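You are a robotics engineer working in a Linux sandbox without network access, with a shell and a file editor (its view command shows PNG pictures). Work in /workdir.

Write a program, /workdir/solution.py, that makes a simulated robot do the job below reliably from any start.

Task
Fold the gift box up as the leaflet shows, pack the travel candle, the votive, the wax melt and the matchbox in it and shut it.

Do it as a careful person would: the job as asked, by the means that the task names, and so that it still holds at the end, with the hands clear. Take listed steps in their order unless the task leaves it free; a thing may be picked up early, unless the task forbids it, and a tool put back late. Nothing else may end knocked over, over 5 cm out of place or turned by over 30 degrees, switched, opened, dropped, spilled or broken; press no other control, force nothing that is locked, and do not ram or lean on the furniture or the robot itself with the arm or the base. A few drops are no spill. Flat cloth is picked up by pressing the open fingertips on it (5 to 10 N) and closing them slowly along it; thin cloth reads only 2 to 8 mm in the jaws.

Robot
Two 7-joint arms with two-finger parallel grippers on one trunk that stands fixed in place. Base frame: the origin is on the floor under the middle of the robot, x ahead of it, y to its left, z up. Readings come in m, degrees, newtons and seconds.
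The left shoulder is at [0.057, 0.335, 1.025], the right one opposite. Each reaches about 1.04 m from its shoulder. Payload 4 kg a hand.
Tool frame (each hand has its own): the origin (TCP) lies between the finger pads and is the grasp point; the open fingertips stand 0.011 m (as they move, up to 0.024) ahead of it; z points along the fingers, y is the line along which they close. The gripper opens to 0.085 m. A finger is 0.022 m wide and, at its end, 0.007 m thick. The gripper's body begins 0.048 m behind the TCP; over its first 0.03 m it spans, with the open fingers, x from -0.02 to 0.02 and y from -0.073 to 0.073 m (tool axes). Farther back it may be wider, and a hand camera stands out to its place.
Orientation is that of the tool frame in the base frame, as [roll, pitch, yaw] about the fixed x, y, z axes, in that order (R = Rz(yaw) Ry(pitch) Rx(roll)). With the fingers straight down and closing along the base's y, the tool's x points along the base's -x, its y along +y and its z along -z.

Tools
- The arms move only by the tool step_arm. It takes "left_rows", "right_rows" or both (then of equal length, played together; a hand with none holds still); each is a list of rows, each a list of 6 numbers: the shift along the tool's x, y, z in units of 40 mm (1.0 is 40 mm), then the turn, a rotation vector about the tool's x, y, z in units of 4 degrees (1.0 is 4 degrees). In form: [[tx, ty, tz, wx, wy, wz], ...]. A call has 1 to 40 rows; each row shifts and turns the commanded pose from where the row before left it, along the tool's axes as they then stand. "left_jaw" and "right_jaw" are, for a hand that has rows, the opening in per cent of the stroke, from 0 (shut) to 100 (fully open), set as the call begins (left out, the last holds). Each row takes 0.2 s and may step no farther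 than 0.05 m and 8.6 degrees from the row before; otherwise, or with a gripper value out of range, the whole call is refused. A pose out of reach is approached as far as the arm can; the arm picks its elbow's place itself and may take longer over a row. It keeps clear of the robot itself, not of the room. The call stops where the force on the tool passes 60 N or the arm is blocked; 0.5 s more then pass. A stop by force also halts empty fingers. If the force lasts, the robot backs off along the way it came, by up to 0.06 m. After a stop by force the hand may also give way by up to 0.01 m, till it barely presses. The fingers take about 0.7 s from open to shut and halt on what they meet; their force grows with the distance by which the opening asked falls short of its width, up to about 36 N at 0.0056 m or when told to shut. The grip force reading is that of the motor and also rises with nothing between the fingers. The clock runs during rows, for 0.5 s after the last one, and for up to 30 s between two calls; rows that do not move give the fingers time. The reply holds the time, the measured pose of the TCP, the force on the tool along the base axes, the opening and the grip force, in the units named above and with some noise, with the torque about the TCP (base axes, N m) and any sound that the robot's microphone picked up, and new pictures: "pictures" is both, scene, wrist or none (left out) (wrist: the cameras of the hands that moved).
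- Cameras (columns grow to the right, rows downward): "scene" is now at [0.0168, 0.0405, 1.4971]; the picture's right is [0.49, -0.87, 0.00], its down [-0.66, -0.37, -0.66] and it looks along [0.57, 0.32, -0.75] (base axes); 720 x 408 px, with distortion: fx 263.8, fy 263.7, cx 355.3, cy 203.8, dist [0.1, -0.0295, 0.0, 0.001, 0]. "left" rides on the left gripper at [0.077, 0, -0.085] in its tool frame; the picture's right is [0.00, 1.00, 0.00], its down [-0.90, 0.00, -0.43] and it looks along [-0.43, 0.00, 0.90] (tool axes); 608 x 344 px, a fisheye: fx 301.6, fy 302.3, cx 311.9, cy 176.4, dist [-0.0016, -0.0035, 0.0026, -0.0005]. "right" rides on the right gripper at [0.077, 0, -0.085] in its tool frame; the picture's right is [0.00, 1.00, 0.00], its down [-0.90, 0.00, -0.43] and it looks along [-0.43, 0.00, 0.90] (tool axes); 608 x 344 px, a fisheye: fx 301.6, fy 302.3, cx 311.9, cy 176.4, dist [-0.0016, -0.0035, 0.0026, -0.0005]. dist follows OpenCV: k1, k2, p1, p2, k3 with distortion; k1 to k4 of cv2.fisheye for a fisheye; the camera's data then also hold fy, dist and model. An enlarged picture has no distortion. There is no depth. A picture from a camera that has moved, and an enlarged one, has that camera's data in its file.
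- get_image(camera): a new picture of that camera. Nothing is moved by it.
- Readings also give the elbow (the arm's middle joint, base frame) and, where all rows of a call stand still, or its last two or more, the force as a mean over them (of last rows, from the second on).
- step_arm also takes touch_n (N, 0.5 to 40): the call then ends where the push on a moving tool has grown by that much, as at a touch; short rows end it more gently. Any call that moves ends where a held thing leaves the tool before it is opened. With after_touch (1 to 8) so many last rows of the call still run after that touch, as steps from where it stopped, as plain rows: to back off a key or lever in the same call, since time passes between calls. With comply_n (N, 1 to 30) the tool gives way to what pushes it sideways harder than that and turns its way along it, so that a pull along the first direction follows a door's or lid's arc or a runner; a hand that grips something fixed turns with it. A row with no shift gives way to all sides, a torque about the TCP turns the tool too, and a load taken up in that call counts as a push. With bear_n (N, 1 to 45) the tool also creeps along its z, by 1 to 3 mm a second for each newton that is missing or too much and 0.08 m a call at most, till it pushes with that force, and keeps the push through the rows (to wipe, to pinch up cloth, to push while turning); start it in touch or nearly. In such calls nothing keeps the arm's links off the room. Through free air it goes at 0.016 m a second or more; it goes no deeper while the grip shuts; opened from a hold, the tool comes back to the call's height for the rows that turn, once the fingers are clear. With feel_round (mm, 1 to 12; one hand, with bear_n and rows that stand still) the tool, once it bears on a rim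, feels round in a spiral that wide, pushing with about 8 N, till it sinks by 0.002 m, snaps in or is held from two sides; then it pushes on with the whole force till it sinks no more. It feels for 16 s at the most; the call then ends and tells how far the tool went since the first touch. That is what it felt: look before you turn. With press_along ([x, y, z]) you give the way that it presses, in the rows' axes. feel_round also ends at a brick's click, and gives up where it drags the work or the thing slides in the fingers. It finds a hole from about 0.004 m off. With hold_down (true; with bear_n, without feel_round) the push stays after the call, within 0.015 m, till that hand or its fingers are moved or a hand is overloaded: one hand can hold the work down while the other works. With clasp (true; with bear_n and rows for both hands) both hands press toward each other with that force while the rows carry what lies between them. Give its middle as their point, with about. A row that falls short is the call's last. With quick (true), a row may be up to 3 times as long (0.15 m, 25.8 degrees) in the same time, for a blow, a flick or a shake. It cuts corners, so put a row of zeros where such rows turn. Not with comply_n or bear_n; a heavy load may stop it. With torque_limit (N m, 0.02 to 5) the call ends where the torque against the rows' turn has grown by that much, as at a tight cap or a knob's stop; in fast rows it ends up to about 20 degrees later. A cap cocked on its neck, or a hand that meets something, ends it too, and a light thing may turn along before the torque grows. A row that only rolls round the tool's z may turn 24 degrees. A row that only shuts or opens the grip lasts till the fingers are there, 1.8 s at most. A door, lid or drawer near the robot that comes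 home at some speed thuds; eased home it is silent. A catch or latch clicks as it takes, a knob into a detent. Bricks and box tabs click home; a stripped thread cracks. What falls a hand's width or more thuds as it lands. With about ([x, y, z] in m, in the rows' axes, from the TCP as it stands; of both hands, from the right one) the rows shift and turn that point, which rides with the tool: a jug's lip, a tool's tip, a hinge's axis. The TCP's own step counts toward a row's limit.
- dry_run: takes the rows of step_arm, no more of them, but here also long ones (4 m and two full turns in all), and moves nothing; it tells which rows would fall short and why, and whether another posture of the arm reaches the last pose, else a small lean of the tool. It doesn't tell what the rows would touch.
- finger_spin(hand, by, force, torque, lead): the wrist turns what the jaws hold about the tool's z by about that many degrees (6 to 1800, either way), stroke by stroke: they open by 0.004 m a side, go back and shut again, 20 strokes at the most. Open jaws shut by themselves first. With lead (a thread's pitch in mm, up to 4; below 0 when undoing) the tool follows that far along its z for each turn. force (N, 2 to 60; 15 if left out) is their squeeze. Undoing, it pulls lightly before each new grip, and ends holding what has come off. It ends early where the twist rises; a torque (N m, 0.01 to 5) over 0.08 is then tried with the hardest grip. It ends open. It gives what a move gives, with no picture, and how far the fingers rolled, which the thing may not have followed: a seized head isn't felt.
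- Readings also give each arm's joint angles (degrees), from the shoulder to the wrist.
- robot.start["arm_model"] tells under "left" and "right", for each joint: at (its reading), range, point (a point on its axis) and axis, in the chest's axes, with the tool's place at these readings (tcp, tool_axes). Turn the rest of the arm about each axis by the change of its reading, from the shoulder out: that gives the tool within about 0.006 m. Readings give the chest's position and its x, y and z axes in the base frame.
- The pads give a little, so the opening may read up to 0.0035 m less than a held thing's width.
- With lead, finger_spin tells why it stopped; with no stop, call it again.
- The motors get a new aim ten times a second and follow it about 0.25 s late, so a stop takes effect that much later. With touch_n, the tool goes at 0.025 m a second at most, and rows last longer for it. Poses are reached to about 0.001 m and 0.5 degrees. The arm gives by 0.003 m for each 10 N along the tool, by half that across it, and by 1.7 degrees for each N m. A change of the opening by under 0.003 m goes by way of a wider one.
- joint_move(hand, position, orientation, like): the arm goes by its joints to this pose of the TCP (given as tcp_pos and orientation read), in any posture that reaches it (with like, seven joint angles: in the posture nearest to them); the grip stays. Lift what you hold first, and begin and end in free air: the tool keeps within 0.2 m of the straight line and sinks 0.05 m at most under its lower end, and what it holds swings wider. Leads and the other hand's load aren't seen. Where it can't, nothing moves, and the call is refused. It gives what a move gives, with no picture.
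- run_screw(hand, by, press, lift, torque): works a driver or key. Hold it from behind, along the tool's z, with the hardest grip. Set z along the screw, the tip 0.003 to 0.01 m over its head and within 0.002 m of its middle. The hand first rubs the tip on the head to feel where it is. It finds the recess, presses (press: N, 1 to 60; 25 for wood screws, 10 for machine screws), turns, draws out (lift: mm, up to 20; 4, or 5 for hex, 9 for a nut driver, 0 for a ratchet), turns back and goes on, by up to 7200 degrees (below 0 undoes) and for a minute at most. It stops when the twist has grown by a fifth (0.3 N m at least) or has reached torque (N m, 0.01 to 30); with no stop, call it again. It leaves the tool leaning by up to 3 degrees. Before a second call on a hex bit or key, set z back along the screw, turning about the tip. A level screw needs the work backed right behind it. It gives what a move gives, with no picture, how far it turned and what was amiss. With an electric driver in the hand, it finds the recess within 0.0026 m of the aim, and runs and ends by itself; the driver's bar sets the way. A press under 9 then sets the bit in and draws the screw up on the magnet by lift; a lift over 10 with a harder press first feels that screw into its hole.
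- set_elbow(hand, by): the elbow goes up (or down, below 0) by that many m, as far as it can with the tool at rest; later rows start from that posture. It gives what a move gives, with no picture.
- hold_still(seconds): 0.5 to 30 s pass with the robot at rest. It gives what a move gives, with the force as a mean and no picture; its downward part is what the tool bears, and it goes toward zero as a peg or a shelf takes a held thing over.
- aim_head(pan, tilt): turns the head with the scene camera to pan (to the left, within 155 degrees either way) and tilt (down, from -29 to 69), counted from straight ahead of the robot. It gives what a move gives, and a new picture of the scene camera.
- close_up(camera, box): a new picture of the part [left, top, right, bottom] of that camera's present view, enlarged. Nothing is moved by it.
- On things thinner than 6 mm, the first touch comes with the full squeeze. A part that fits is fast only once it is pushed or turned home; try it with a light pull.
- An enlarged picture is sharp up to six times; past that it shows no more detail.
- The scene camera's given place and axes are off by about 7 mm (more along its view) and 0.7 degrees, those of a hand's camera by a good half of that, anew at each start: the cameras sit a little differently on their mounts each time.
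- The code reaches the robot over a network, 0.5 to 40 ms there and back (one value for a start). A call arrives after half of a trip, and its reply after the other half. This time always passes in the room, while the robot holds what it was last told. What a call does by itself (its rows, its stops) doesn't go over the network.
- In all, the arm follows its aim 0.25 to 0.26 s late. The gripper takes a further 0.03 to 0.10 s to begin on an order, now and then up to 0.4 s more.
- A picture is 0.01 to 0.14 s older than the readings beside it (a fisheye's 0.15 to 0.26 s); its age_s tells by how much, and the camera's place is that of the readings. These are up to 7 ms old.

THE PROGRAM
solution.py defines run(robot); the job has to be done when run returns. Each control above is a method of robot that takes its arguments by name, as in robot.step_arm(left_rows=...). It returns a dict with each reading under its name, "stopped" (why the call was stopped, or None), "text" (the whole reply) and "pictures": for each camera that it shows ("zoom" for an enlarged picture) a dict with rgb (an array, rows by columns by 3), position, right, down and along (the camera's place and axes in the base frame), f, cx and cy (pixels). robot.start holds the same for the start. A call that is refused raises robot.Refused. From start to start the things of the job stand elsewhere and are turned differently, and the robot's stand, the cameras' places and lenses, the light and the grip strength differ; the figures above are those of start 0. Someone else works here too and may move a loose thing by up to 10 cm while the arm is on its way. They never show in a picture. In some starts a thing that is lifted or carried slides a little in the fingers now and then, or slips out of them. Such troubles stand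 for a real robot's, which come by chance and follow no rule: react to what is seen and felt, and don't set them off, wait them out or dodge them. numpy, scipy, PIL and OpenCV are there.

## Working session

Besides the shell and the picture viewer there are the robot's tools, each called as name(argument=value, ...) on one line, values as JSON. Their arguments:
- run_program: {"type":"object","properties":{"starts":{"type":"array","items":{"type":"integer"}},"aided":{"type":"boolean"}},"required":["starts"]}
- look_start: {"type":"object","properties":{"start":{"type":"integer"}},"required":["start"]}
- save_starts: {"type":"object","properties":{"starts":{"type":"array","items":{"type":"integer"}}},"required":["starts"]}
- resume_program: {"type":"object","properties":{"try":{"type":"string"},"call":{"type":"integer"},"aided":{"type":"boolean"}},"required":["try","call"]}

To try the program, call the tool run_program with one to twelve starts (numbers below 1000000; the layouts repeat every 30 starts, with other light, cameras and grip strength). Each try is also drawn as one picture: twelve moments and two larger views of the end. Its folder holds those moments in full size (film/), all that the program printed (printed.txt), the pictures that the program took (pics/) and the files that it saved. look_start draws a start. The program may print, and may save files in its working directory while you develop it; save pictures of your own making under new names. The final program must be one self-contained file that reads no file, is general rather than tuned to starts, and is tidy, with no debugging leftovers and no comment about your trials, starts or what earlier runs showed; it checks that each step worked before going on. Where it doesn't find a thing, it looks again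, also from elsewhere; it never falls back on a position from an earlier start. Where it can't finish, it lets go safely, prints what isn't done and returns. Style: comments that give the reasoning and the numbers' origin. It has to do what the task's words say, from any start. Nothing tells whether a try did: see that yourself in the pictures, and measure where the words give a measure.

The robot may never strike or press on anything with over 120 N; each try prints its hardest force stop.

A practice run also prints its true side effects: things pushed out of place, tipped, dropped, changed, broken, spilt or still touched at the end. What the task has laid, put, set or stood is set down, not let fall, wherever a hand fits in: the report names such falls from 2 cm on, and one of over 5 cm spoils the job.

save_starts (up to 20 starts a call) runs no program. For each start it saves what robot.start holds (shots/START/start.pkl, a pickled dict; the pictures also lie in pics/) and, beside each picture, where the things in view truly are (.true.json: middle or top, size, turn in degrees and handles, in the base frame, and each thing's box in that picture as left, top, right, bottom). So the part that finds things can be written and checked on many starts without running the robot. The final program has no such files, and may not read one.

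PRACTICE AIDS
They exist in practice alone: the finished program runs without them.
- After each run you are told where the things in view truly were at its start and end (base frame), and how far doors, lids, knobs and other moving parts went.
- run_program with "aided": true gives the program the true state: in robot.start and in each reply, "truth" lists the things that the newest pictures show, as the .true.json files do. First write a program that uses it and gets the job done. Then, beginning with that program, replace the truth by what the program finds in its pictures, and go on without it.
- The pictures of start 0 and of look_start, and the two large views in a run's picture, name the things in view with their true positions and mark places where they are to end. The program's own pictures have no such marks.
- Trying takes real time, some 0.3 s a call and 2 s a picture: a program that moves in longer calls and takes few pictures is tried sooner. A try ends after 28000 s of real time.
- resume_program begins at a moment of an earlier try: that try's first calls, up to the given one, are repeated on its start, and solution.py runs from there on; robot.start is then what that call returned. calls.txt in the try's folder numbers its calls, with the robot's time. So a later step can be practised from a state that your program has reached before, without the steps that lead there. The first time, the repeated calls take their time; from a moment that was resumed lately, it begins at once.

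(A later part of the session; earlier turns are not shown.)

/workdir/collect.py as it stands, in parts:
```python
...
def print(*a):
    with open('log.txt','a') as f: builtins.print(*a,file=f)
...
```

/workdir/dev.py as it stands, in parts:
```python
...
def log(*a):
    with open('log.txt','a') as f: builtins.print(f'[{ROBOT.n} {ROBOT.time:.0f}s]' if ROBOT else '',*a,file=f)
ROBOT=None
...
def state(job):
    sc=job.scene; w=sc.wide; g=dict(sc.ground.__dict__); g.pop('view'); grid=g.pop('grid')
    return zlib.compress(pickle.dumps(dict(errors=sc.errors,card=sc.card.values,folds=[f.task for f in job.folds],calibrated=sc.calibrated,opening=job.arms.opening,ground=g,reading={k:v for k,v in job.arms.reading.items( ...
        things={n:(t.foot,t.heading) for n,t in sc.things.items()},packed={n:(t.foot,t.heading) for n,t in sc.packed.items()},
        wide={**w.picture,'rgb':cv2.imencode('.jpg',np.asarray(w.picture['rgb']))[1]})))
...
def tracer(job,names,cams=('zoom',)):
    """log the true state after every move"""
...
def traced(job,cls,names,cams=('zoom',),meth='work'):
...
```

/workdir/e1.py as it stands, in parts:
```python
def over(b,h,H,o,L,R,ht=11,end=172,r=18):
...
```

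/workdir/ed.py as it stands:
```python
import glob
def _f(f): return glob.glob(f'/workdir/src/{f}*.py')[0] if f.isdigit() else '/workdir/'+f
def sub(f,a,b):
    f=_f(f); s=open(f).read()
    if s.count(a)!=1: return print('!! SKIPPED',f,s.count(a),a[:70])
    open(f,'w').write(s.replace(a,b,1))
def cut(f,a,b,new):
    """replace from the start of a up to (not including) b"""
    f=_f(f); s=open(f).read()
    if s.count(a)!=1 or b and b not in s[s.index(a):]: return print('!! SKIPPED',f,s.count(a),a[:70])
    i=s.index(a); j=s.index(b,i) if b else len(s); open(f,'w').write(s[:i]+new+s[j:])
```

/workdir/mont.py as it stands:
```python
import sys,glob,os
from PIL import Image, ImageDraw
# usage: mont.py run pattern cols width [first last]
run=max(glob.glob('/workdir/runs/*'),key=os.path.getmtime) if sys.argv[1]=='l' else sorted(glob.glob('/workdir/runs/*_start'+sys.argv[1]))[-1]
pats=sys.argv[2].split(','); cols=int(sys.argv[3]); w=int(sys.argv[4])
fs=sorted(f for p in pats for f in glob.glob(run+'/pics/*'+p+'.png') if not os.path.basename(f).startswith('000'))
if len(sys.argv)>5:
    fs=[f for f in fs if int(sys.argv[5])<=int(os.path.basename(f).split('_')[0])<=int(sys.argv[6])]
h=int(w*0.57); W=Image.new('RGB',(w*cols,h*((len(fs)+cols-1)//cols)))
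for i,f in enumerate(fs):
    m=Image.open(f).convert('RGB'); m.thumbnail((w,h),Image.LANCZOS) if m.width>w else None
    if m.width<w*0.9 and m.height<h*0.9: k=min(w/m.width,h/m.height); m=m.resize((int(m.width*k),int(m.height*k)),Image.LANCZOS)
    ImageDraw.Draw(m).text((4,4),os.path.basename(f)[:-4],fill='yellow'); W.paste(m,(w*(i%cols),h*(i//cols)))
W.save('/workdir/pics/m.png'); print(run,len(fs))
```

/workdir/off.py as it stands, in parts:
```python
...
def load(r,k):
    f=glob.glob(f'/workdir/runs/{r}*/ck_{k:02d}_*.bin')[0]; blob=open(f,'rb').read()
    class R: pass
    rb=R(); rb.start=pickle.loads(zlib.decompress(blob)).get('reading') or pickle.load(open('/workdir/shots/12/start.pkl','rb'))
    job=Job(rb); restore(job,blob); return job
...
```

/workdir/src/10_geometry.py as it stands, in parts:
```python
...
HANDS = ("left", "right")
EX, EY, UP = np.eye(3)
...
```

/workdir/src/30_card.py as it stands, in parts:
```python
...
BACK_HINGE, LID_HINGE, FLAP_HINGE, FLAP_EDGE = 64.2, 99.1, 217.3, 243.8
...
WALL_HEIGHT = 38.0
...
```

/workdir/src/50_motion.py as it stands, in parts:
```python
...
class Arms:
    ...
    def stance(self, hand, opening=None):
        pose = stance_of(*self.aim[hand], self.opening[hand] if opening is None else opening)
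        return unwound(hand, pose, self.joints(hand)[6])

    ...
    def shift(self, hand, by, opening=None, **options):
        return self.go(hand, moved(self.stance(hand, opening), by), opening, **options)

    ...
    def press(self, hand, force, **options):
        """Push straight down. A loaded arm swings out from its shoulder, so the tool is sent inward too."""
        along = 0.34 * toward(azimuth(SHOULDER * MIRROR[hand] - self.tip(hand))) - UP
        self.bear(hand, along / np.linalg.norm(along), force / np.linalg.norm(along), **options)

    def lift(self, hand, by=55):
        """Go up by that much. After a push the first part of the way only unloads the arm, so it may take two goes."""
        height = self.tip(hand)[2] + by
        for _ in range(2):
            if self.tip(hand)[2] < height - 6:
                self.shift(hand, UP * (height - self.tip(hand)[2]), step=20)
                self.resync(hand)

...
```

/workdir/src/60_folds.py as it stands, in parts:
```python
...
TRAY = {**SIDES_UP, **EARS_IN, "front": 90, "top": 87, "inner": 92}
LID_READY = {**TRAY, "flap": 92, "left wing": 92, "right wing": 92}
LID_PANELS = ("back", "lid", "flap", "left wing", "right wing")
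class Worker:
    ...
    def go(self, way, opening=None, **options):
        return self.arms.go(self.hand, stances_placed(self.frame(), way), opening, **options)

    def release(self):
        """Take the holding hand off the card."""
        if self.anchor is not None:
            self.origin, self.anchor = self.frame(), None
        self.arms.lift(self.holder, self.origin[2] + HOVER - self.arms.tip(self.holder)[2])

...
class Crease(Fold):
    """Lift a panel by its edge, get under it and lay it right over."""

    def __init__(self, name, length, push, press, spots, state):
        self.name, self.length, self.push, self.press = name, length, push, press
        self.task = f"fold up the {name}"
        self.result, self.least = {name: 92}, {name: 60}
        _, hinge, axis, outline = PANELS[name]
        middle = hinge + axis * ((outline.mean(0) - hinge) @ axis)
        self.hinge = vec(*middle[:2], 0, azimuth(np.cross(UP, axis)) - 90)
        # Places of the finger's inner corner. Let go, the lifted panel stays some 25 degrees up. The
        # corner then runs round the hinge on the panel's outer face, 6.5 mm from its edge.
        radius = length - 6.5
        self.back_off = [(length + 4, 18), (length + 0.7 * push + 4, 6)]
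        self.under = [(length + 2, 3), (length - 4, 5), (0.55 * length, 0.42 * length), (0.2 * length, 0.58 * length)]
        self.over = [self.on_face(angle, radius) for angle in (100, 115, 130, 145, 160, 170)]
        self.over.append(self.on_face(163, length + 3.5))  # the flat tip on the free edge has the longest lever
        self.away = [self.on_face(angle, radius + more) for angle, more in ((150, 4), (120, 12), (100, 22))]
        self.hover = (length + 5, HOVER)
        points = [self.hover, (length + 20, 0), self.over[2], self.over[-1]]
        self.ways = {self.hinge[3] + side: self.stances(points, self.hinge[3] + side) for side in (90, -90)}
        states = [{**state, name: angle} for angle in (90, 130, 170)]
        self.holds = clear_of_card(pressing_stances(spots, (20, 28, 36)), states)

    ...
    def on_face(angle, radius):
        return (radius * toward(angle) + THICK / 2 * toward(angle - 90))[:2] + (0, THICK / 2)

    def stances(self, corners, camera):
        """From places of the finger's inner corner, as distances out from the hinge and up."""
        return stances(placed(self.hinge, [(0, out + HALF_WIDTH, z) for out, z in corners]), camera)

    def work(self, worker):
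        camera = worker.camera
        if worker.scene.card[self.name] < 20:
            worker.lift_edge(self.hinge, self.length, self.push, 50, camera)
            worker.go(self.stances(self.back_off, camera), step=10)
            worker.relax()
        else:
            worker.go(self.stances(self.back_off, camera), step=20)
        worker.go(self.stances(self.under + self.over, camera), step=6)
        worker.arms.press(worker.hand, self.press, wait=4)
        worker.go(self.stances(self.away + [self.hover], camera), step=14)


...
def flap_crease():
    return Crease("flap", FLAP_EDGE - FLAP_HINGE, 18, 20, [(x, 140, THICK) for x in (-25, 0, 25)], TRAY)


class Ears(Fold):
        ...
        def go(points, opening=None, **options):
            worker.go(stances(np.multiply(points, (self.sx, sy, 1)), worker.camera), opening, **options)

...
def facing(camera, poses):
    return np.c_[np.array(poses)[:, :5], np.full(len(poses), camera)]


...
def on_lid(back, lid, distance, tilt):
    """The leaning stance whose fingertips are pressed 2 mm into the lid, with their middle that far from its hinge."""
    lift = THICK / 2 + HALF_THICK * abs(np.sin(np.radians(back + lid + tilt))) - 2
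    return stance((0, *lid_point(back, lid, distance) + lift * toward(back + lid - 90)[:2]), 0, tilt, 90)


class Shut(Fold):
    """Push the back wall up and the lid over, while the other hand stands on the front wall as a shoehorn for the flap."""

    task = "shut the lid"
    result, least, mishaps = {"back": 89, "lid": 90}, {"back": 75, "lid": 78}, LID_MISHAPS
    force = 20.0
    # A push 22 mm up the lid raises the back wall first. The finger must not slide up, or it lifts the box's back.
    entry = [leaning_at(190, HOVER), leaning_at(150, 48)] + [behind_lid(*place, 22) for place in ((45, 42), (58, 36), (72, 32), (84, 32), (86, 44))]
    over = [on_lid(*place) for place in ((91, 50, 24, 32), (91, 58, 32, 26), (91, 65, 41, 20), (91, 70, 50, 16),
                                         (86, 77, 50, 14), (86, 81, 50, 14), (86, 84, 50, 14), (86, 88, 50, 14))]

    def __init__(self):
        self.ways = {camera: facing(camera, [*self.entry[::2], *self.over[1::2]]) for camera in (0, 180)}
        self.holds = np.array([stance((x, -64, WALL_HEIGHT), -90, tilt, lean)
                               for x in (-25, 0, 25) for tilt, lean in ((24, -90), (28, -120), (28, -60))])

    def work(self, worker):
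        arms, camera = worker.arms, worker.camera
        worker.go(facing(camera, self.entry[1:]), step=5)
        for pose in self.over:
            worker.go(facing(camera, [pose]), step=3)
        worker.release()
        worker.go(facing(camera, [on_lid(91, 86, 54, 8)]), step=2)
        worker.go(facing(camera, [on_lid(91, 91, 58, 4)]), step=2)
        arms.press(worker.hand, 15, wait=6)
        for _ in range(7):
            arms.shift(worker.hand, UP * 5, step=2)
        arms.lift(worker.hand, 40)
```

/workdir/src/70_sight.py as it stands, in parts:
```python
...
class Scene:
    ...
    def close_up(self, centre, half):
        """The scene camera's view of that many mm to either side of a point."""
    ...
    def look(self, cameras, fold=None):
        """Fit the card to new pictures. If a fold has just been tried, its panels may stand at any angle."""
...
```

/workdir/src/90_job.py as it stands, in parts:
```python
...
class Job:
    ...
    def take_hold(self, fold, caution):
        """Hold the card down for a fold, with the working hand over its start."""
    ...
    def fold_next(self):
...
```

```bash
cd /workdir; python3 - <<'EOF'
import glob,json,numpy as np
best=[]
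for f in glob.glob('runs/*/pics/*_zoom.json')+glob.glob('runs/*/pics/*_left.json')+glob.glob('runs/*/pics/*_right.json'):
    try: d=json.load(open(f))
    except: continue
    st=int(f.split('start')[1].split('/')[0])%30
    if st!=0: continue
    p=np.array(d.get('position',d.get('pos',[0,0,0]))); v=np.array([0.802,0.427,0.873])-p
    al=np.array(d['along']); z=v@al
    if z<=0: continue
    u=d['f']*(v@np.array(d['right']))/z+d['cx']; w=d['f']*(v@np.array(d['down']))/z+d['cy']
    if 100<u<500 and 60<w<300: best.append((d['f']/z,f,round(u),round(w)))
print(sorted(best)[-8:])
EOF
cat start0/pics/000_scene.json
```

```text
[(np.float64(627.731558041066), 'runs/049_start60/pics/005_zoom.json', 148, 78), (np.float64(627.731558041066), 'runs/049_start60/pics/028_zoom.json', 150, 78), (np.float64(627.731558041066), 'runs/053_start60/pics/005_zoom.json', 150, 78), (np.float64(627.731558041066), 'runs/053_start60/pics/027_zoom.json', 150, 78), (np.float64(627.731558041066), 'runs/054_start60/pics/005_zoom.json', 148, 78), (np.float64(627.731558041066), 'runs/054_start60/pics/028_zoom.json', 150, 78), (np.float64(627.731558041066), 'runs/055_start60/pics/005_zoom.json', 150, 78), (np.float64(627.731558041066), 'runs/055_start60/pics/028_zoom.json', 150, 78)]
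{"position": [0.0168, 0.0405, 1.4971], "right": [0.4858, -0.8741, 0.0], "down": [-0.6593, -0.3664, -0.6566], "along": [0.5739, 0.319, -0.7543], "f": 263.8, "cx": 355.3, "cy": 203.8, "fy": 263.7, "dist": [0.1, -0.0295, 0.0, 0.001, 0], "model": "radial", "age_s": 0.128}
```

```bash
cd /workdir; cat > solution.py <<'EOF'
import numpy as np
def run(robot):
    t=[x for x in robot.start['truth'] if x['name']=='leaflet'][0]
    print(t)
    P=robot.start['pictures']['scene']
    v=np.array(t['centre'])-P['position']; z=v@np.array(P['along'])
    u=P['f']*(v@np.array(P['right']))/z+P['cx']; w=P['f']*(v@np.array(P['down']))/z+P['cy']
    robot.step_arm(left_rows=[[-1,0,-0.5,0,0,0]]*0+[[0,-1,-.3,0,0,0]]*7)
    robot.close_up(camera='scene',box=[int(u-60),int(w-40),int(u+60),int(w+40)])
    robot.close_up(camera='scene',box=[int(u-50),int(w-40),int(u+10),int(w+0)])
    robot.close_up(camera='scene',box=[int(u-10),int(w-40),int(u+50),int(w+0)])
    robot.close_up(camera='scene',box=[int(u-50),int(w-0),int(u+10),int(w+40)])
    robot.close_up(camera='scene',box=[int(u-10),int(w-0),int(u+50),int(w+40)])
EOF
```

```text
(no output)
```

run_program(starts=[0], aided=true)

```text
start 0: the program crashed; ended at 0 s after 0 calls; force stops 0; side effects: none; picture: runs/066_start0/film.png
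truly, at the start (base frame, m): gift box middle [0.604, 0.075, 0.741], turned -58.0 degrees; travel candle middle [0.481, 0.241, 0.753], turned 29.0 degrees; gift box inside top [0.606, 0.075, 0.743], turned -58.0 degrees; votive middle [0.729, -0.093, 0.754], turned 173.0 degrees; wax melt middle [0.65, 0.29, 0.749], turned 33.0 degrees; matchbox middle [0.821, 0.021, 0.748], turned 115.0 degrees; gift box left side middle [0.557, 0.15, 0.741], turned to 0.0 degrees (shut 90.0, open 0.0); gift box left back ear middle [0.626, 0.193, 0.741], turned to 0.0 degrees (shut 90.0, open 0.0); gift box left front ear middle [0.488, 0.106, 0.741], turned to 0.0 degrees (shut 90.0, open 0.0); gift box left lid wing middle [0.698, 0.227, 0.741], turned to 0.0 degrees (shut 90.0, open 0.0); gift box back wall middle [0.674, 0.118, 0.741], turned to -0.0 degrees (shut 90.0, open 0.0); gift box inner wall middle [0.5, 0.009, 0.741], turned to 0.0 degrees (shut 90.0, open 0.0); gift box wall top middle [0.517, 0.02, 0.741], turned to 0.0 degrees (shut 90.0, open 0.0); gift box lid middle [0.738, 0.158, 0.741], turned to -0.0 degrees (shut 90.0, open 0.0); gift box front wall middle [0.535, 0.031, 0.741], turned to -0.0 degrees (shut 90.0, open 0.0); gift box right front ear middle [0.582, -0.044, 0.741], turned to 0.0 degrees (shut 90.0, open 0.0)
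truly, at the end (base frame, m): gift box middle [0.604, 0.075, 0.741], turned -58.0 degrees; travel candle middle [0.481, 0.241, 0.753], turned 29.0 degrees; gift box inside top [0.606, 0.075, 0.743], turned -58.0 degrees; votive middle [0.729, -0.093, 0.754], turned 173.0 degrees; wax melt middle [0.65, 0.29, 0.749], turned 33.0 degrees; matchbox middle [0.821, 0.021, 0.748], turned 115.0 degrees; gift box left side middle [0.557, 0.15, 0.741], turned to 0.0 degrees (shut 90.0, open 0.0); gift box left back ear middle [0.626, 0.193, 0.741], turned to 0.0 degrees (shut 90.0, open 0.0); gift box left front ear middle [0.488, 0.106, 0.741], turned to 0.0 degrees (shut 90.0, open 0.0); gift box left lid wing middle [0.698, 0.227, 0.741], turned to 0.0 degrees (shut 90.0, open 0.0); gift box back wall middle [0.674, 0.118, 0.741], turned to -0.0 degrees (shut 90.0, open 0.0); gift box inner wall middle [0.5, 0.009, 0.741], turned to 0.0 degrees (shut 90.0, open 0.0); gift box wall top middle [0.517, 0.02, 0.741], turned to 0.0 degrees (shut 90.0, open 0.0); gift box lid middle [0.738, 0.158, 0.741], turned to -0.0 degrees (shut 90.0, open 0.0); gift box front wall middle [0.535, 0.031, 0.741], turned to -0.0 degrees (shut 90.0, open 0.0); gift box right front ear middle [0.582, -0.044, 0.741], turned to 0.0 degrees (shut 90.0, open 0.0)
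truly, parts that move: gift box left side turns from 90 (shut) to 0 (open) degrees: 0 at the start, 0 to 0 on the way, 0 at the end; gift box left back ear turns from 90 (shut) to 0 (open) degrees: 0 at the start, 0 to 0 on the way, 0 at the end; gift box left front ear turns from 90 (shut) to 0 (open) degrees: 0 at the start, 0 to 0 on the way, 0 at the end; gift box left lid wing turns from 90 (shut) to 0 (open) degrees: 0 at the start, 0 to 0 on the way, 0 at the end; gift box back wall turns from 90 (shut) to 0 (open) degrees: -0 at the start, -0 to -0 on the way, -0 at the end; gift box inner wall turns from 90 (shut) to 0 (open) degrees: 0 at the start, 0 to 0 on the way, 0 at the end; gift box wall top turns from 90 (shut) to 0 (open) degrees: 0 at the start, 0 to 0 on the way, 0 at the end; gift box lid turns from 90 (shut) to 0 (open) degrees: -0 at the start, -0 to -0 on the way, -0 at the end
Traceback (most recent call last):
  File "solution.py", line 3, in run
    t=[x for x in robot.start['truth'] if x['name']=='leaflet'][0]
      ~~~~~~~~~~~~~~~~~~~~~~~~~~~~~~~~~~~~~~~~~~~~~~~~~~~~~~~~~^^^
IndexError: list index out of range
```

```bash
cd /workdir; ls runs/066*/pics; cat runs/066*/printed.txt
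```

```text
000_left.json
000_left.png
000_right.json
000_right.png
000_scene.json
000_scene.png
Traceback (most recent call last):
  File "solution.py", line 3, in run
    t=[x for x in robot.start['truth'] if x['name']=='leaflet'][0]
      ~~~~~~~~~~~~~~~~~~~~~~~~~~~~~~~~~~~~~~~~~~~~~~~~~~~~~~~~~^^^
IndexError: list index out of range
```

```bash
cd /workdir; cat > solution.py <<'EOF'
import numpy as np
def run(robot):
    P=robot.start['pictures']['scene']
    v=np.array([0.802,0.427,0.873])-P['position']; z=v@np.array(P['along'])
    u=P['f']*(v@np.array(P['right']))/z+P['cx']; w=P['f']*(v@np.array(P['down']))/z+P['cy']
    robot.step_arm(left_rows=[[0,-1,-.1,0,0,0]]*9)
    robot.close_up(camera='scene',box=[int(u-60),int(w-34),int(u+60),int(w+34)])
    robot.step_arm(left_rows=[[0,1,.1,0,0,0]]*9)
    robot.step_arm(left_rows=[[0,0,0,0,0,-1]]*9)
    robot.step_arm(left_rows=[[0,0,0,0,1,0]]*18,pictures='wrist')
    robot.step_arm(left_rows=[[0,0,0.5,0,0,0]]*5,pictures='wrist')
    robot.close_up(camera='left',box=[152,86,456,258])
EOF
```

```text
(no output)
```

run_program(starts=[0], aided=true)

```text
start 0: the program ran to its end; ended at 13 s after 7 calls; force stops 0; side effects: none; picture: runs/067_start0/film.png
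truly, at the start (base frame, m): gift box middle [0.604, 0.075, 0.741], turned -58.0 degrees; travel candle middle [0.481, 0.241, 0.753], turned 29.0 degrees; gift box inside top [0.606, 0.075, 0.743], turned -58.0 degrees; votive middle [0.729, -0.093, 0.754], turned 173.0 degrees; wax melt middle [0.65, 0.29, 0.749], turned 33.0 degrees; matchbox middle [0.821, 0.021, 0.748], turned 115.0 degrees; gift box left side middle [0.557, 0.15, 0.741], turned to 0.0 degrees (shut 90.0, open 0.0); gift box left back ear middle [0.626, 0.193, 0.741], turned to 0.0 degrees (shut 90.0, open 0.0); gift box left front ear middle [0.488, 0.106, 0.741], turned to 0.0 degrees (shut 90.0, open 0.0); gift box left lid wing middle [0.698, 0.227, 0.741], turned to 0.0 degrees (shut 90.0, open 0.0); gift box back wall middle [0.674, 0.118, 0.741], turned to -0.0 degrees (shut 90.0, open 0.0); gift box inner wall middle [0.5, 0.009, 0.741], turned to 0.0 degrees (shut 90.0, open 0.0); gift box wall top middle [0.517, 0.02, 0.741], turned to 0.0 degrees (shut 90.0, open 0.0); gift box lid middle [0.738, 0.158, 0.741], turned to -0.0 degrees (shut 90.0, open 0.0); gift box front wall middle [0.535, 0.031, 0.741], turned to -0.0 degrees (shut 90.0, open 0.0); gift box right front ear middle [0.582, -0.044, 0.741], turned to 0.0 degrees (shut 90.0, open 0.0)
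truly, at the end (base frame, m): gift box middle [0.604, 0.075, 0.741], turned -58.0 degrees; travel candle middle [0.481, 0.241, 0.753], turned 29.0 degrees; gift box inside top [0.606, 0.075, 0.743], turned -58.0 degrees; votive middle [0.729, -0.093, 0.754], turned 173.0 degrees; wax melt middle [0.65, 0.29, 0.749], turned 33.0 degrees; matchbox middle [0.821, 0.021, 0.748], turned 115.0 degrees; gift box left side middle [0.557, 0.15, 0.741], turned to 0.0 degrees (shut 90.0, open 0.0); gift box left front ear middle [0.488, 0.106, 0.741], turned to 0.0 degrees (shut 90.0, open 0.0); gift box left back ear middle [0.626, 0.193, 0.741], turned to 0.0 degrees (shut 90.0, open 0.0); gift box front wall middle [0.535, 0.031, 0.741], turned to -0.0 degrees (shut 90.0, open 0.0); gift box left lid wing middle [0.698, 0.227, 0.741], turned to 0.0 degrees (shut 90.0, open 0.0); gift box wall top middle [0.517, 0.02, 0.741], turned to 0.0 degrees (shut 90.0, open 0.0); gift box inner wall middle [0.5, 0.009, 0.741], turned to 0.0 degrees (shut 90.0, open 0.0); gift box back wall middle [0.674, 0.118, 0.741], turned to -0.0 degrees (shut 90.0, open 0.0); gift box lid middle [0.738, 0.158, 0.741], turned to -0.0 degrees (shut 90.0, open 0.0); gift box right front ear middle [0.582, -0.044, 0.741], turned to 0.0 degrees (shut 90.0, open 0.0)
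truly, parts that move: gift box left side turns from 90 (shut) to 0 (open) degrees: 0 at the start, 0 to 0 on the way, 0 at the end; gift box left back ear turns from 90 (shut) to 0 (open) degrees: 0 at the start, 0 to 0 on the way, 0 at the end; gift box left front ear turns from 90 (shut) to 0 (open) degrees: 0 at the start, 0 to 0 on the way, 0 at the end; gift box left lid wing turns from 90 (shut) to 0 (open) degrees: 0 at the start, 0 to 0 on the way, 0 at the end; gift box back wall turns from 90 (shut) to 0 (open) degrees: -0 at the start, -0 to -0 on the way, -0 at the end; gift box inner wall turns from 90 (shut) to 0 (open) degrees: 0 at the start, 0 to 0 on the way, 0 at the end; gift box wall top turns from 90 (shut) to 0 (open) degrees: 0 at the start, 0 to 0 on the way, 0 at the end; gift box lid turns from 90 (shut) to 0 (open) degrees: -0 at the start, -0 to -0 on the way, -0 at the end
```

```bash
cd /workdir; ls runs/067*/pics; python3 mont.py 0 zoom,left 2 720
```

```text
000_left.json
000_left.png
000_right.json
000_right.png
000_scene.json
000_scene.png
002_zoom.json
002_zoom.png
006_left.json
006_left.png
008_left.json
008_left.png
009_zoom.json
009_zoom.png
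/workdir/runs/067_start0 4
```

View /workdir/pics/m.png

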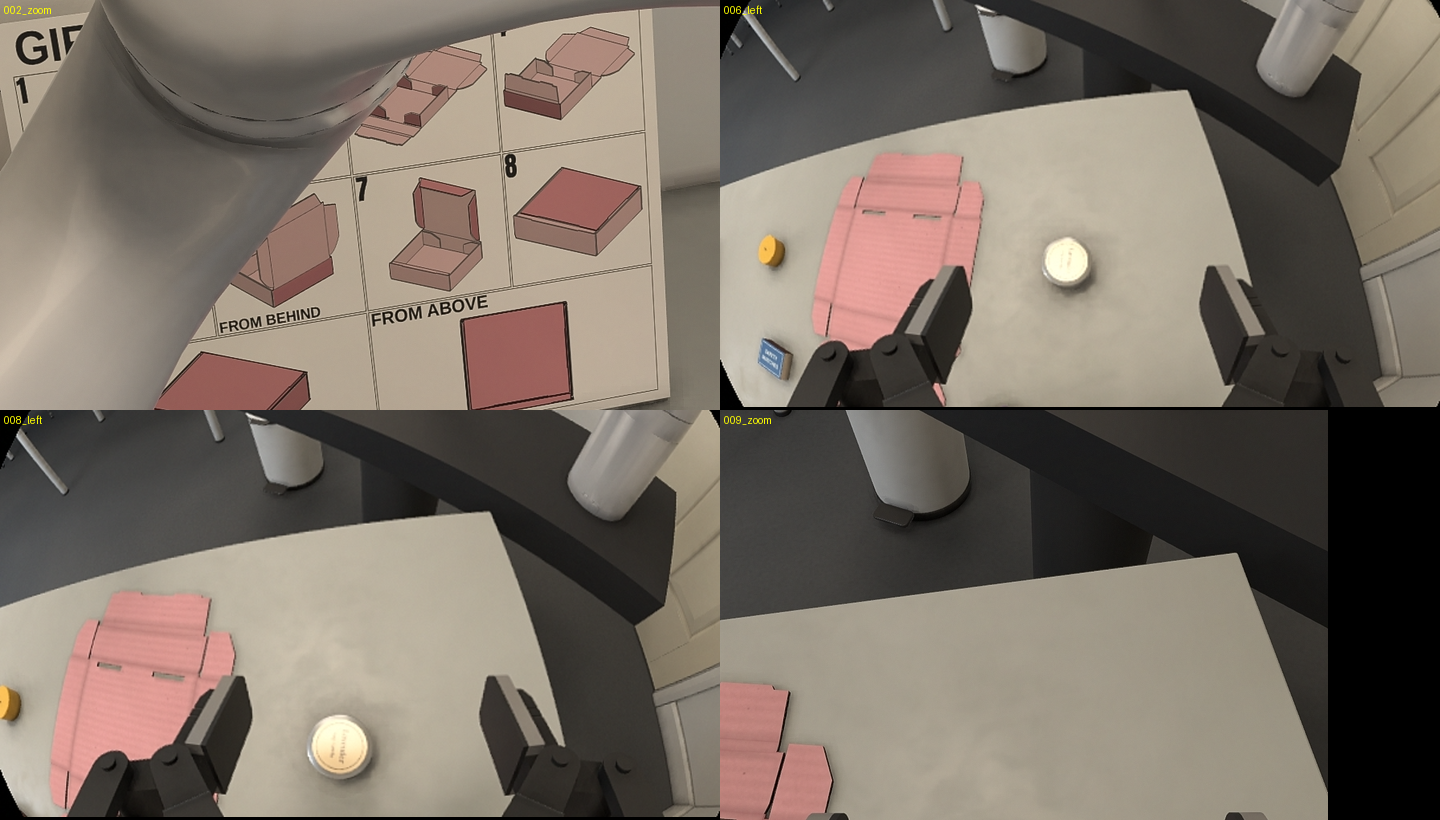

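```bash
cd /workdir; cat > x4.py <<'EOF'

def EXPERIMENT(job):
    arms=job.arms
    job.fold_next()
    fold=job.folds[0]; w=job.take_hold(fold,0); camera=w.camera
    t=tracer(job,['base','back','lid','flap','left wing','right wing'])
    t('start')
    w.go(facing(camera, fold.entry[1:]+fold.over), step=4)
    w.release()
    w.go(facing(camera, [on_lid(91, 86, 54, 8),on_lid(91, 91, 58, 4)]), step=2)
    arms.press(w.hand, 15, wait=6)
    t('pressed')
    low=arms.stance(w.hand)
    for hold in (1,30,90,240):
        for _ in range(max(1,hold//30)): arms.reading=ROBOT.hold_still(seconds=min(hold,30))
        t(f'held {hold}')
        for up in (15,10,10):
            arms.shift(w.hand,UP*up,step=2); arms.reading=ROBOT.hold_still(seconds=1.5); t(f'  up')
        if hold<200: arms.go(w.hand,low,step=2)
    arms.shift(w.hand,UP*60,step=4); t('off')
    arms.shift(w.hand,UP*80,step=8); t('off')
    ROBOT.hold_still(seconds=20); t('later')
EOF
./B exp=x4.py from=062_start60:12
```

```text
062_start60 call 374
```

resume_program(try="062_start60", call=374, aided=true)

```text
start 60: the program ran to its end; ended at 1095 s after 101 calls; force stops 0; side effects: none; picture: runs/068_start60/film.png
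truly, at the start (base frame, m): gift box middle [0.604, 0.075, 0.741], turned -58.0 degrees; travel candle middle [0.481, 0.241, 0.753], turned 29.0 degrees; gift box inside top [0.606, 0.075, 0.743], turned -58.0 degrees; votive middle [0.729, -0.093, 0.754], turned 173.0 degrees; wax melt middle [0.65, 0.29, 0.749], turned 33.0 degrees; matchbox middle [0.821, 0.021, 0.748], turned 115.0 degrees; gift box right front ear middle [0.582, -0.044, 0.741], turned to 0.0 degrees (shut 90.0, open 0.0); gift box inner wall middle [0.5, 0.009, 0.741], turned to 0.0 degrees (shut 90.0, open 0.0); gift box wall top middle [0.517, 0.02, 0.741], turned to 0.0 degrees (shut 90.0, open 0.0); gift box front wall middle [0.535, 0.031, 0.741], turned to -0.0 degrees (shut 90.0, open 0.0); gift box left back ear middle [0.626, 0.193, 0.741], turned to 0.0 degrees (shut 90.0, open 0.0); gift box right side middle [0.651, -0.001, 0.741], turned to 0.0 degrees (shut 90.0, open 0.0); gift box left side middle [0.557, 0.15, 0.741], turned to 0.0 degrees (shut 90.0, open 0.0); leaflet middle [0.802, 0.427, 0.873], turned -47.0 degrees; gift box left lid wing middle [0.698, 0.227, 0.741], turned to 0.0 degrees (shut 90.0, open 0.0); gift box left front ear middle [0.488, 0.106, 0.741], turned to 0.0 degrees (shut 90.0, open 0.0)
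truly, at the end (base frame, m): gift box middle [0.461, 0.219, 0.741], turned -147.0 degrees; travel candle middle [0.561, 0.365, 0.753], turned 29.0 degrees; gift box inside top [0.462, 0.218, 0.743], turned -147.0 degrees; votive middle [0.729, -0.093, 0.754], turned 173.0 degrees; wax melt middle [0.65, 0.29, 0.749], turned 33.0 degrees; matchbox middle [0.821, 0.021, 0.748], turned 115.0 degrees; gift box wall top middle [0.428, 0.271, 0.776], turned to 91.1 degrees (shut 90.0, open 0.0); gift box inner wall middle [0.43, 0.267, 0.759], turned to 87.7 degrees (shut 90.0, open 0.0); gift box lid flap middle [0.477, 0.195, 0.873], turned to 92.9 degrees (shut 90.0, open 0.0); gift box front wall middle [0.426, 0.273, 0.759], turned to 89.1 degrees (shut 90.0, open 0.0); gift box left side middle [0.521, 0.258, 0.759], turned to 89.8 degrees (shut 90.0, open 0.0); gift box left lid wing middle [0.544, 0.213, 0.822], turned to 91.1 degrees (shut 90.0, open 0.0); gift box lid middle [0.495, 0.166, 0.824], turned to 58.9 degrees (shut 90.0, open 0.0); gift box left back ear middle [0.537, 0.195, 0.759], turned to 88.1 degrees (shut 90.0, open 0.0); gift box right side middle [0.401, 0.18, 0.759], turned to 89.8 degrees (shut 90.0, open 0.0); gift box right lid wing middle [0.432, 0.141, 0.822], turned to 91.4 degrees (shut 90.0, open 0.0)
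truly, parts that move: gift box right front ear turns from 90 (shut) to 0 (open) degrees: 0 at the start, 0 to 89.4 on the way, 89.4 at the end; gift box inner wall turns from 90 (shut) to 0 (open) degrees: 0 at the start, 0 to 87.7 on the way, 87.7 at the end; gift box wall top turns from 90 (shut) to 0 (open) degrees: 0 at the start, 0 to 91.5 on the way, 91.1 at the end; gift box front wall turns from 90 (shut) to 0 (open) degrees: -0 at the start, -0 to 89.1 on the way, 89.1 at the end; gift box left back ear turns from 90 (shut) to 0 (open) degrees: 0 at the start, 0 to 95.1 on the way, 88.1 at the end; gift box right side turns from 90 (shut) to 0 (open) degrees: 0 at the start, 0 to 89.8 on the way, 89.8 at the end; gift box left side turns from 90 (shut) to 0 (open) degrees: 0 at the start, 0 to 89.8 on the way, 89.8 at the end; gift box left lid wing turns from 90 (shut) to 0 (open) degrees: 0 at the start, 0 to 92.5 on the way, 91.1 at the end
```

```bash
cd /workdir; ./L 60 0 v | sed 's/LBE=.*LS=[0-9?]* //' | cut -c1-170
```

```text
/workdir/runs/068_start60
[376 577s] set_elbow right
[379 577s] look3 preview 0.83 at [485 186 213] err [-1 1] -0.5 front=89 top=87/92 inner=92/87 back=10 lid=14 flap=92 LS=86/89 LW=92 LFE=89 LBE=90/93 RS=90 RW=87/93 RFE=87
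[383 582s] look1 0.96 at [486 189 212] err [1.8 2.8] -0.3 front=89 top=87/92 inner=92/87 back=8/11 lid=13 flap=90 LS=86/89 LW=92 LFE=89 LBE=90/93 RS=90 RW=87/93 RFE=87/89
[383 582s] hold 1.1s worker right cam (-90, -180 margin 16 holder [-17.4 -13.4 7.2] [8.9 27 62.6] [1.6 -1.4 21.9]
[395 610s] look3 0.85 at [484 185 213] err [-2.2 -0.8] -0.8 front=91 top=87/92 inner=92/87 back=43/91 lid=24 flap=93 LS=86/89 LW=92 LFE=89 LBE=90/94 RS=88 RW=87/93 RFE=86
[397 615s] set_elbow left
[398 616s] set_elbow right
[401 616s] look3 preview 0.93 at [485 186 213] err [-0.3 -0.7] -0.8 front=88 top=87/92 inner=92/87 back=42/91 lid=25 flap=94 LS=89 LW=93 LFE=89 LBE=90/94 RS=89 RW=87/93 R
[405 622s] look1 0.90 at [483 187 214] err [-1.4 1.6] -1.5 front=88 top=87/92 inner=92/87 back=45/91 lid=23 flap=88/93 LS=88 LW=93 LFE=89 LBE=90/94 RS=89 RW=87/93 RFE=86/
[405 622s] hold 0.7s worker right cam 180 margin 16 holder [-24.1 -65.7 36.9] [-1.4 28 122.8] [0.3 0.8 16.9]
[406 622s] start L[-23.4 -66.1 36.8]F[-1 -1 17] R[-1.4 195.8 67.1]F[0 -0 0] w0,0 base=-2 back=91? lid=25 flap=93 LW=92 RW=93 box [0.3 0.1] -0.8
[413 640s] pressed L[-20.2 -60.2 70.2]F[-0 0 0] R[0 11.1 34.2]F[0 0 12] w0,0 base=0 back=91 lid=92 flap=93 LW=92 RW=93 box [0.4 -7.1] -0.8
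[415 642s] held 1 L[-20.2 -60.2 70.2]F[0 0 -0] R[0 11.1 34.2]F[-0 0 15] w0,0 base=0 back=91 lid=92 flap=93 LW=92 RW=93 box [0.4 -7.1] -0.8
[418 646s] up L[-24.1 -62.5 70.1]F[-0 -0 0] R[0.8 11 38.9]F[0 0 1] w0,0 base=0 back=89 lid=90 flap=93 LW=92 RW=93 box [4.2 -4.8] -0.8
[421 650s] up L[-23.9 -60.2 70.1]F[-0 -0 0] R[0.5 12.7 48.4]F[0 0 1] w0,0 base=0 back=85 lid=84 flap=93 LW=92 RW=93 box [4 -7.1] -0.8
[424 654s] up L[-23.6 -58 70.1]F[0 0 0] R[0.8 15.5 57.6]F[-0 0 1] w0,0 base=0 back=82 lid=78 flap=93 LW=92 RW=93 box [3.7 -9.3] -0.8
[427 688s] held 30 L[-22.6 -58.9 70.4]F[-0 -0 0] R[-0.2 13 34.4]F[2 0 14] w0,0 base=0 back=87 lid=96 flap=93 LW=92 RW=92 box [2 -8.2] 0.2
[430 693s] up L[-24.6 -60 70.3]F[0 -0 0] R[-0.3 12.1 38.8]F[0 -0 1] w0,0 base=0 back=86 lid=93 flap=93 LW=92 RW=92 box [4 -7.1] 0.2
[433 696s] up L[-24.7 -59.9 70.3]F[0 0 0] R[0.6 12.3 49.1]F[0 0 1] w0,0 base=0 back=84 lid=85 flap=93 LW=92 RW=92 box [4 -7.1] 0.2
[436 700s] up L[-23.8 -56.9 70.3]F[-0 -0 -0] R[0.2 16.5 59.3]F[-0 0 1] w0,0 base=0 back=81 lid=78 flap=93 LW=92 RW=92 box [3.2 -10.1] 0.2
[441 796s] held 90 L[-21.2 -58.6 70.4]F[0 -0 0] R[0.2 13.5 34.4]F[1 0 13] w0,0 base=0 back=87 lid=97 flap=93 LW=91 RW=92 box [0.7 -8.5] 0.2
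[444 800s] up L[-23.9 -60.5 70.3]F[-0 -0 0] R[0.8 12.2 40.2]F[-0 0 1] w0,0 base=0 back=85 lid=92 flap=93 LW=91 RW=92 box [3.1 -6.5] 0.2
[447 804s] up L[-24.1 -59.2 70.3]F[-0 -0 -0] R[1.1 14 51.1]F[0 0 1] w0,0 base=0 back=83 lid=83 flap=93 LW=91 RW=92 box [3.4 -7.9] 0.2
[450 808s] up L[-22.8 -55.3 70.3]F[0 -0 -0] R[1.9 17.5 59.5]F[-0 0 1] w0,0 base=0 back=81 lid=77 flap=93 LW=91 RW=92 box [2.1 -11.8] 0.2
[460 1056s] held 240 L[-21.2 -58.6 70.4]F[0 0 0] R[1.4 13.5 34.4]F[0 0 11] w0,0 base=0 back=86 lid=97 flap=93 LW=91 RW=91 box [0.7 -8.5] 0.2
[463 1061s] up L[-24.1 -59.2 70.3]F[0 0 -0] R[1.3 13.2 41.6]F[0 0 1] w0,0 base=0 back=85 lid=91 flap=93 LW=91 RW=91 box [3.4 -7.9] 0.2
[466 1064s] up L[-23 -57.5 70.3]F[0 -0 -0] R[2.3 15.1 51.4]F[0 -0 1] w0,0 base=0 back=83 lid=83 flap=93 LW=91 RW=91 box [2.3 -9.6] 0.2
[469 1068s] up L[-23.1 -53.9 70.3]F[-0 -0 -0] R[1.6 19.9 61.3]F[-0 0 1] w0,0 base=0 back=80 lid=76 flap=93 LW=91 RW=91 box [2.4 -13.2] 0.2
[471 1072s] off L[-23.1 -26.4 70.3]F[-1 1 1] R[2.1 46.8 121.6]F[-0 -1 -0] w0,0 base=0 back=80? lid=61 flap=93 LW=91 RW=91 box [2.5 -40.7] 0.2
[473 1075s] off L[-23.2 -26.4 70.2]F[1 -1 1] w0,0 base=0 back=80? lid=59 flap=93 LW=91 RW=91 box [2.5 -40.7] 0.2
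[475 1095s] later L[-23.2 -26.4 70.2]F[1 -1 1] w0,0 base=0 back=80? lid=59 flap=93 LW=91 RW=91 box [2.5 -40.7] 0.2
```

```bash
cd /workdir; cat > e.py <<'EOF'
from ed import *
sub('60','''    """Lift a panel by its edge, get under it and lay it right over."""

    def __init__(self, name, length, push, press, spots, state):''','''    """Lift a panel by its edge, get under it and bend it. With a force to press it, it is laid right over."""

    def __init__(self, name, length, push, press, spots, state):''')
sub('60','''        self.result, self.least = {name: 92}, {name: 60}
''','''        self.result, self.least = ({name: 92}, {name: 60}) if press else ({name: FLAP_REST}, {name: FLAP_REST - 18})
''')
sub('60','''        self.over = [self.on_face(angle, radius) for angle in (100, 115, 130, 145, 160, 170)]
        self.over.append(self.on_face(163, length + 3.5))  # the flat tip on the free edge has the longest lever
        self.away = [self.on_face(angle, radius + more) for angle, more in ((150, 4), (120, 12), (100, 22))]
''','''        self.over = [self.on_face(angle, radius) for angle in (100, 115, 130)]
        self.away = [self.on_face(angle, radius + more) for angle, more in ((115, 2), (80, 6), (60, 22))]
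        if press:  # the flat tip on the free edge has the longest lever
            self.over += [self.on_face(angle, radius) for angle in (145, 160, 170)] + [self.on_face(163, length + 3.5)]
            self.away = [self.on_face(angle, radius + more) for angle, more in ((150, 4), (120, 12), (100, 22))]
''')
sub('60','''        worker.arms.press(worker.hand, self.press, wait=4)
        worker.go(self.stances(self.away''','''        if self.press:
            worker.arms.press(worker.hand, self.press, wait=4)
        worker.go(self.stances(self.away''')
sub('60','''    return Crease("flap", FLAP_EDGE - FLAP_HINGE, 18, 20,''','''    return Crease("flap", FLAP_EDGE - FLAP_HINGE, 18, None,''')
sub('60','''LID_READY = {**TRAY, "flap": 92,''','''FLAP_REST = 60  # the flap is left springy: only its rubbing on the front wall keeps the lid shut
LID_READY = {**TRAY, "flap": FLAP_REST,''')
s=open('src/60_folds.py').read()
i=s.index('    over = [on_lid(*place)')
s=s[:i]+'''    over = [on_lid(*place) for place in ((91, 50, 24, 32), (91, 57, 32, 29), (91, 63, 42, 27))]
    tuck = [on_lid(*place) for place in ((91, 70, 44, 25), (91, 77, 46, 22), (91, 82, 48, 20), (91, 87, 48, 18))]

    def __init__(self):
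        self.ways = {camera: facing(camera, [*self.entry[::2], self.over[-1], self.tuck[-1]]) for camera in (0, 180)}
        self.holds = np.array([stance((x, -64, WALL_HEIGHT), -90, tilt, lean)
                               for x in (-25, 0, 25) for tilt, lean in ((28, -90), (32, -120), (32, -60))])

    def work(self, worker):
        arms, camera, holder = worker.arms, worker.camera, worker.holder
        worker.go(facing(camera, self.entry[1:]), step=5)
        for pose in self.over:
            worker.go(facing(camera, [pose]), step=3)
        leaning_out = arms.stance(holder)
        for share in (0.6, 0.2):
            arms.go(holder, leaning_out * (1, 1, 1, share, share, 1))
        for pose in self.tuck:
            worker.go(facing(camera, [pose]), step=2)
        arms.go(holder, leaning_out)
        worker.release()
        worker.go(facing(camera, [on_lid(91, 91, 50, 8)]), step=2)
        arms.press(worker.hand, 18, wait=6)
        for _ in range(4):
            arms.shift(worker.hand, UP * 10, step=3)
        arms.lift(worker.hand, 40)
'''
open('src/60_folds.py','w').write(s)
EOF
python3 e.py; cat > x2.py <<'EOF'

def EXPERIMENT(job):
    k=[9,10,11,12].count(0)
    while len(job.folds)>1:
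        log('STEP',job.folds[0].task); job.fold_next()
        open(f'ck_{14-len(job.folds):02d}_{ROBOT.n}.bin','wb').write(state(job))
    traced(job,Shut,['base','back','lid','flap','left wing','right wing'])
    fold=job.folds[0]; w=job.take_hold(fold,0); fold.work(w)
    t=tracer(job,['base','back','lid','flap','left wing','right wing'])
    ROBOT.hold_still(seconds=3); t('after')
    job.scene.look([*HANDS,'scene'],fold)
EOF
ls runs/062_start60/ck*; ./B exp=x2.py from=062_start60:9
```

```text
runs/062_start60/ck_07_205.bin
runs/062_start60/ck_08_245.bin
runs/062_start60/ck_09_270.bin
runs/062_start60/ck_10_305.bin
runs/062_start60/ck_11_341.bin
runs/062_start60/ck_12_374.bin
runs/062_start60/ck_13_401.bin
runs/062_start60/ck_99_445.bin
062_start60 call 270
```

resume_program(try="062_start60", call=270, aided=true)

```text
start 60: the program ran to its end; ended at 650 s after 151 calls; force stops 0; side effects: none; picture: runs/069_start60/film.png
truly, at the start (base frame, m): gift box middle [0.604, 0.075, 0.741], turned -58.0 degrees; travel candle middle [0.481, 0.241, 0.753], turned 29.0 degrees; gift box inside top [0.606, 0.075, 0.743], turned -58.0 degrees; votive middle [0.729, -0.093, 0.754], turned 173.0 degrees; wax melt middle [0.65, 0.29, 0.749], turned 33.0 degrees; matchbox middle [0.821, 0.021, 0.748], turned 115.0 degrees; gift box right front ear middle [0.582, -0.044, 0.741], turned to 0.0 degrees (shut 90.0, open 0.0); gift box inner wall middle [0.5, 0.009, 0.741], turned to 0.0 degrees (shut 90.0, open 0.0); gift box wall top middle [0.517, 0.02, 0.741], turned to 0.0 degrees (shut 90.0, open 0.0); gift box front wall middle [0.535, 0.031, 0.741], turned to -0.0 degrees (shut 90.0, open 0.0); gift box left back ear middle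 [0.626, 0.193, 0.741], turned to 0.0 degrees (shut 90.0, open 0.0); gift box right side middle [0.651, -0.001, 0.741], turned to 0.0 degrees (shut 90.0, open 0.0); gift box left side middle [0.557, 0.15, 0.741], turned to 0.0 degrees (shut 90.0, open 0.0); leaflet middle [0.802, 0.427, 0.873], turned -47.0 degrees; gift box left lid wing middle [0.698, 0.227, 0.741], turned to 0.0 degrees (shut 90.0, open 0.0); gift box left front ear middle [0.488, 0.106, 0.741], turned to 0.0 degrees (shut 90.0, open 0.0)
truly, at the end (base frame, m): gift box middle [0.489, 0.177, 0.741], turned -149.0 degrees; travel candle middle [0.561, 0.365, 0.753], turned 29.0 degrees; gift box inside top [0.49, 0.175, 0.743], turned -149.0 degrees; votive middle [0.729, -0.093, 0.754], turned 173.0 degrees; wax melt middle [0.65, 0.29, 0.749], turned 33.0 degrees; matchbox middle [0.821, 0.021, 0.748], turned 115.0 degrees; gift box wall top middle [0.457, 0.229, 0.776], turned to 91.6 degrees (shut 90.0, open 0.0); gift box left front ear middle [0.5, 0.255, 0.759], turned to 89.4 degrees (shut 90.0, open 0.0); gift box front wall middle [0.455, 0.231, 0.759], turned to 89.1 degrees (shut 90.0, open 0.0); gift box inner wall middle [0.459, 0.225, 0.759], turned to 87.4 degrees (shut 90.0, open 0.0); gift box lid flap middle [0.461, 0.222, 0.757], turned to 82.7 degrees (shut 90.0, open 0.0); gift box lid middle [0.492, 0.171, 0.773], turned to 96.3 degrees (shut 90.0, open 0.0); gift box left side middle [0.55, 0.214, 0.759], turned to 89.8 degrees (shut 90.0, open 0.0); gift box left lid wing middle [0.548, 0.207, 0.76], turned to 91.7 degrees (shut 90.0, open 0.0); gift box back wall middle [0.523, 0.121, 0.759], turned to 86.9 degrees (shut 90.0, open 0.0); gift box left back ear middle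 [0.564, 0.152, 0.759], turned to 91.7 degrees (shut 90.0, open 0.0)
truly, parts that move: gift box right front ear turns from 90 (shut) to 0 (open) degrees: 0 at the start, 0 to 98.7 on the way, 89.4 at the end; gift box inner wall turns from 90 (shut) to 0 (open) degrees: 0 at the start, 0 to 108.1 on the way, 87.4 at the end; gift box wall top turns from 90 (shut) to 0 (open) degrees: 0 at the start, 0 to 97.9 on the way, 91.6 at the end; gift box front wall turns from 90 (shut) to 0 (open) degrees: -0 at the start, -0.2 to 90.8 on the way, 89.1 at the end; gift box left back ear turns from 90 (shut) to 0 (open) degrees: 0 at the start, 0 to 95.1 on the way, 91.7 at the end; gift box right side turns from 90 (shut) to 0 (open) degrees: 0 at the start, 0 to 90.8 on the way, 89.1 at the end; gift box left side turns from 90 (shut) to 0 (open) degrees: 0 at the start, 0 to 90.8 on the way, 89.8 at the end; gift box left lid wing turns from 90 (shut) to 0 (open) degrees: 0 at the start, 0 to 172 on the way, 91.7 at the end
```

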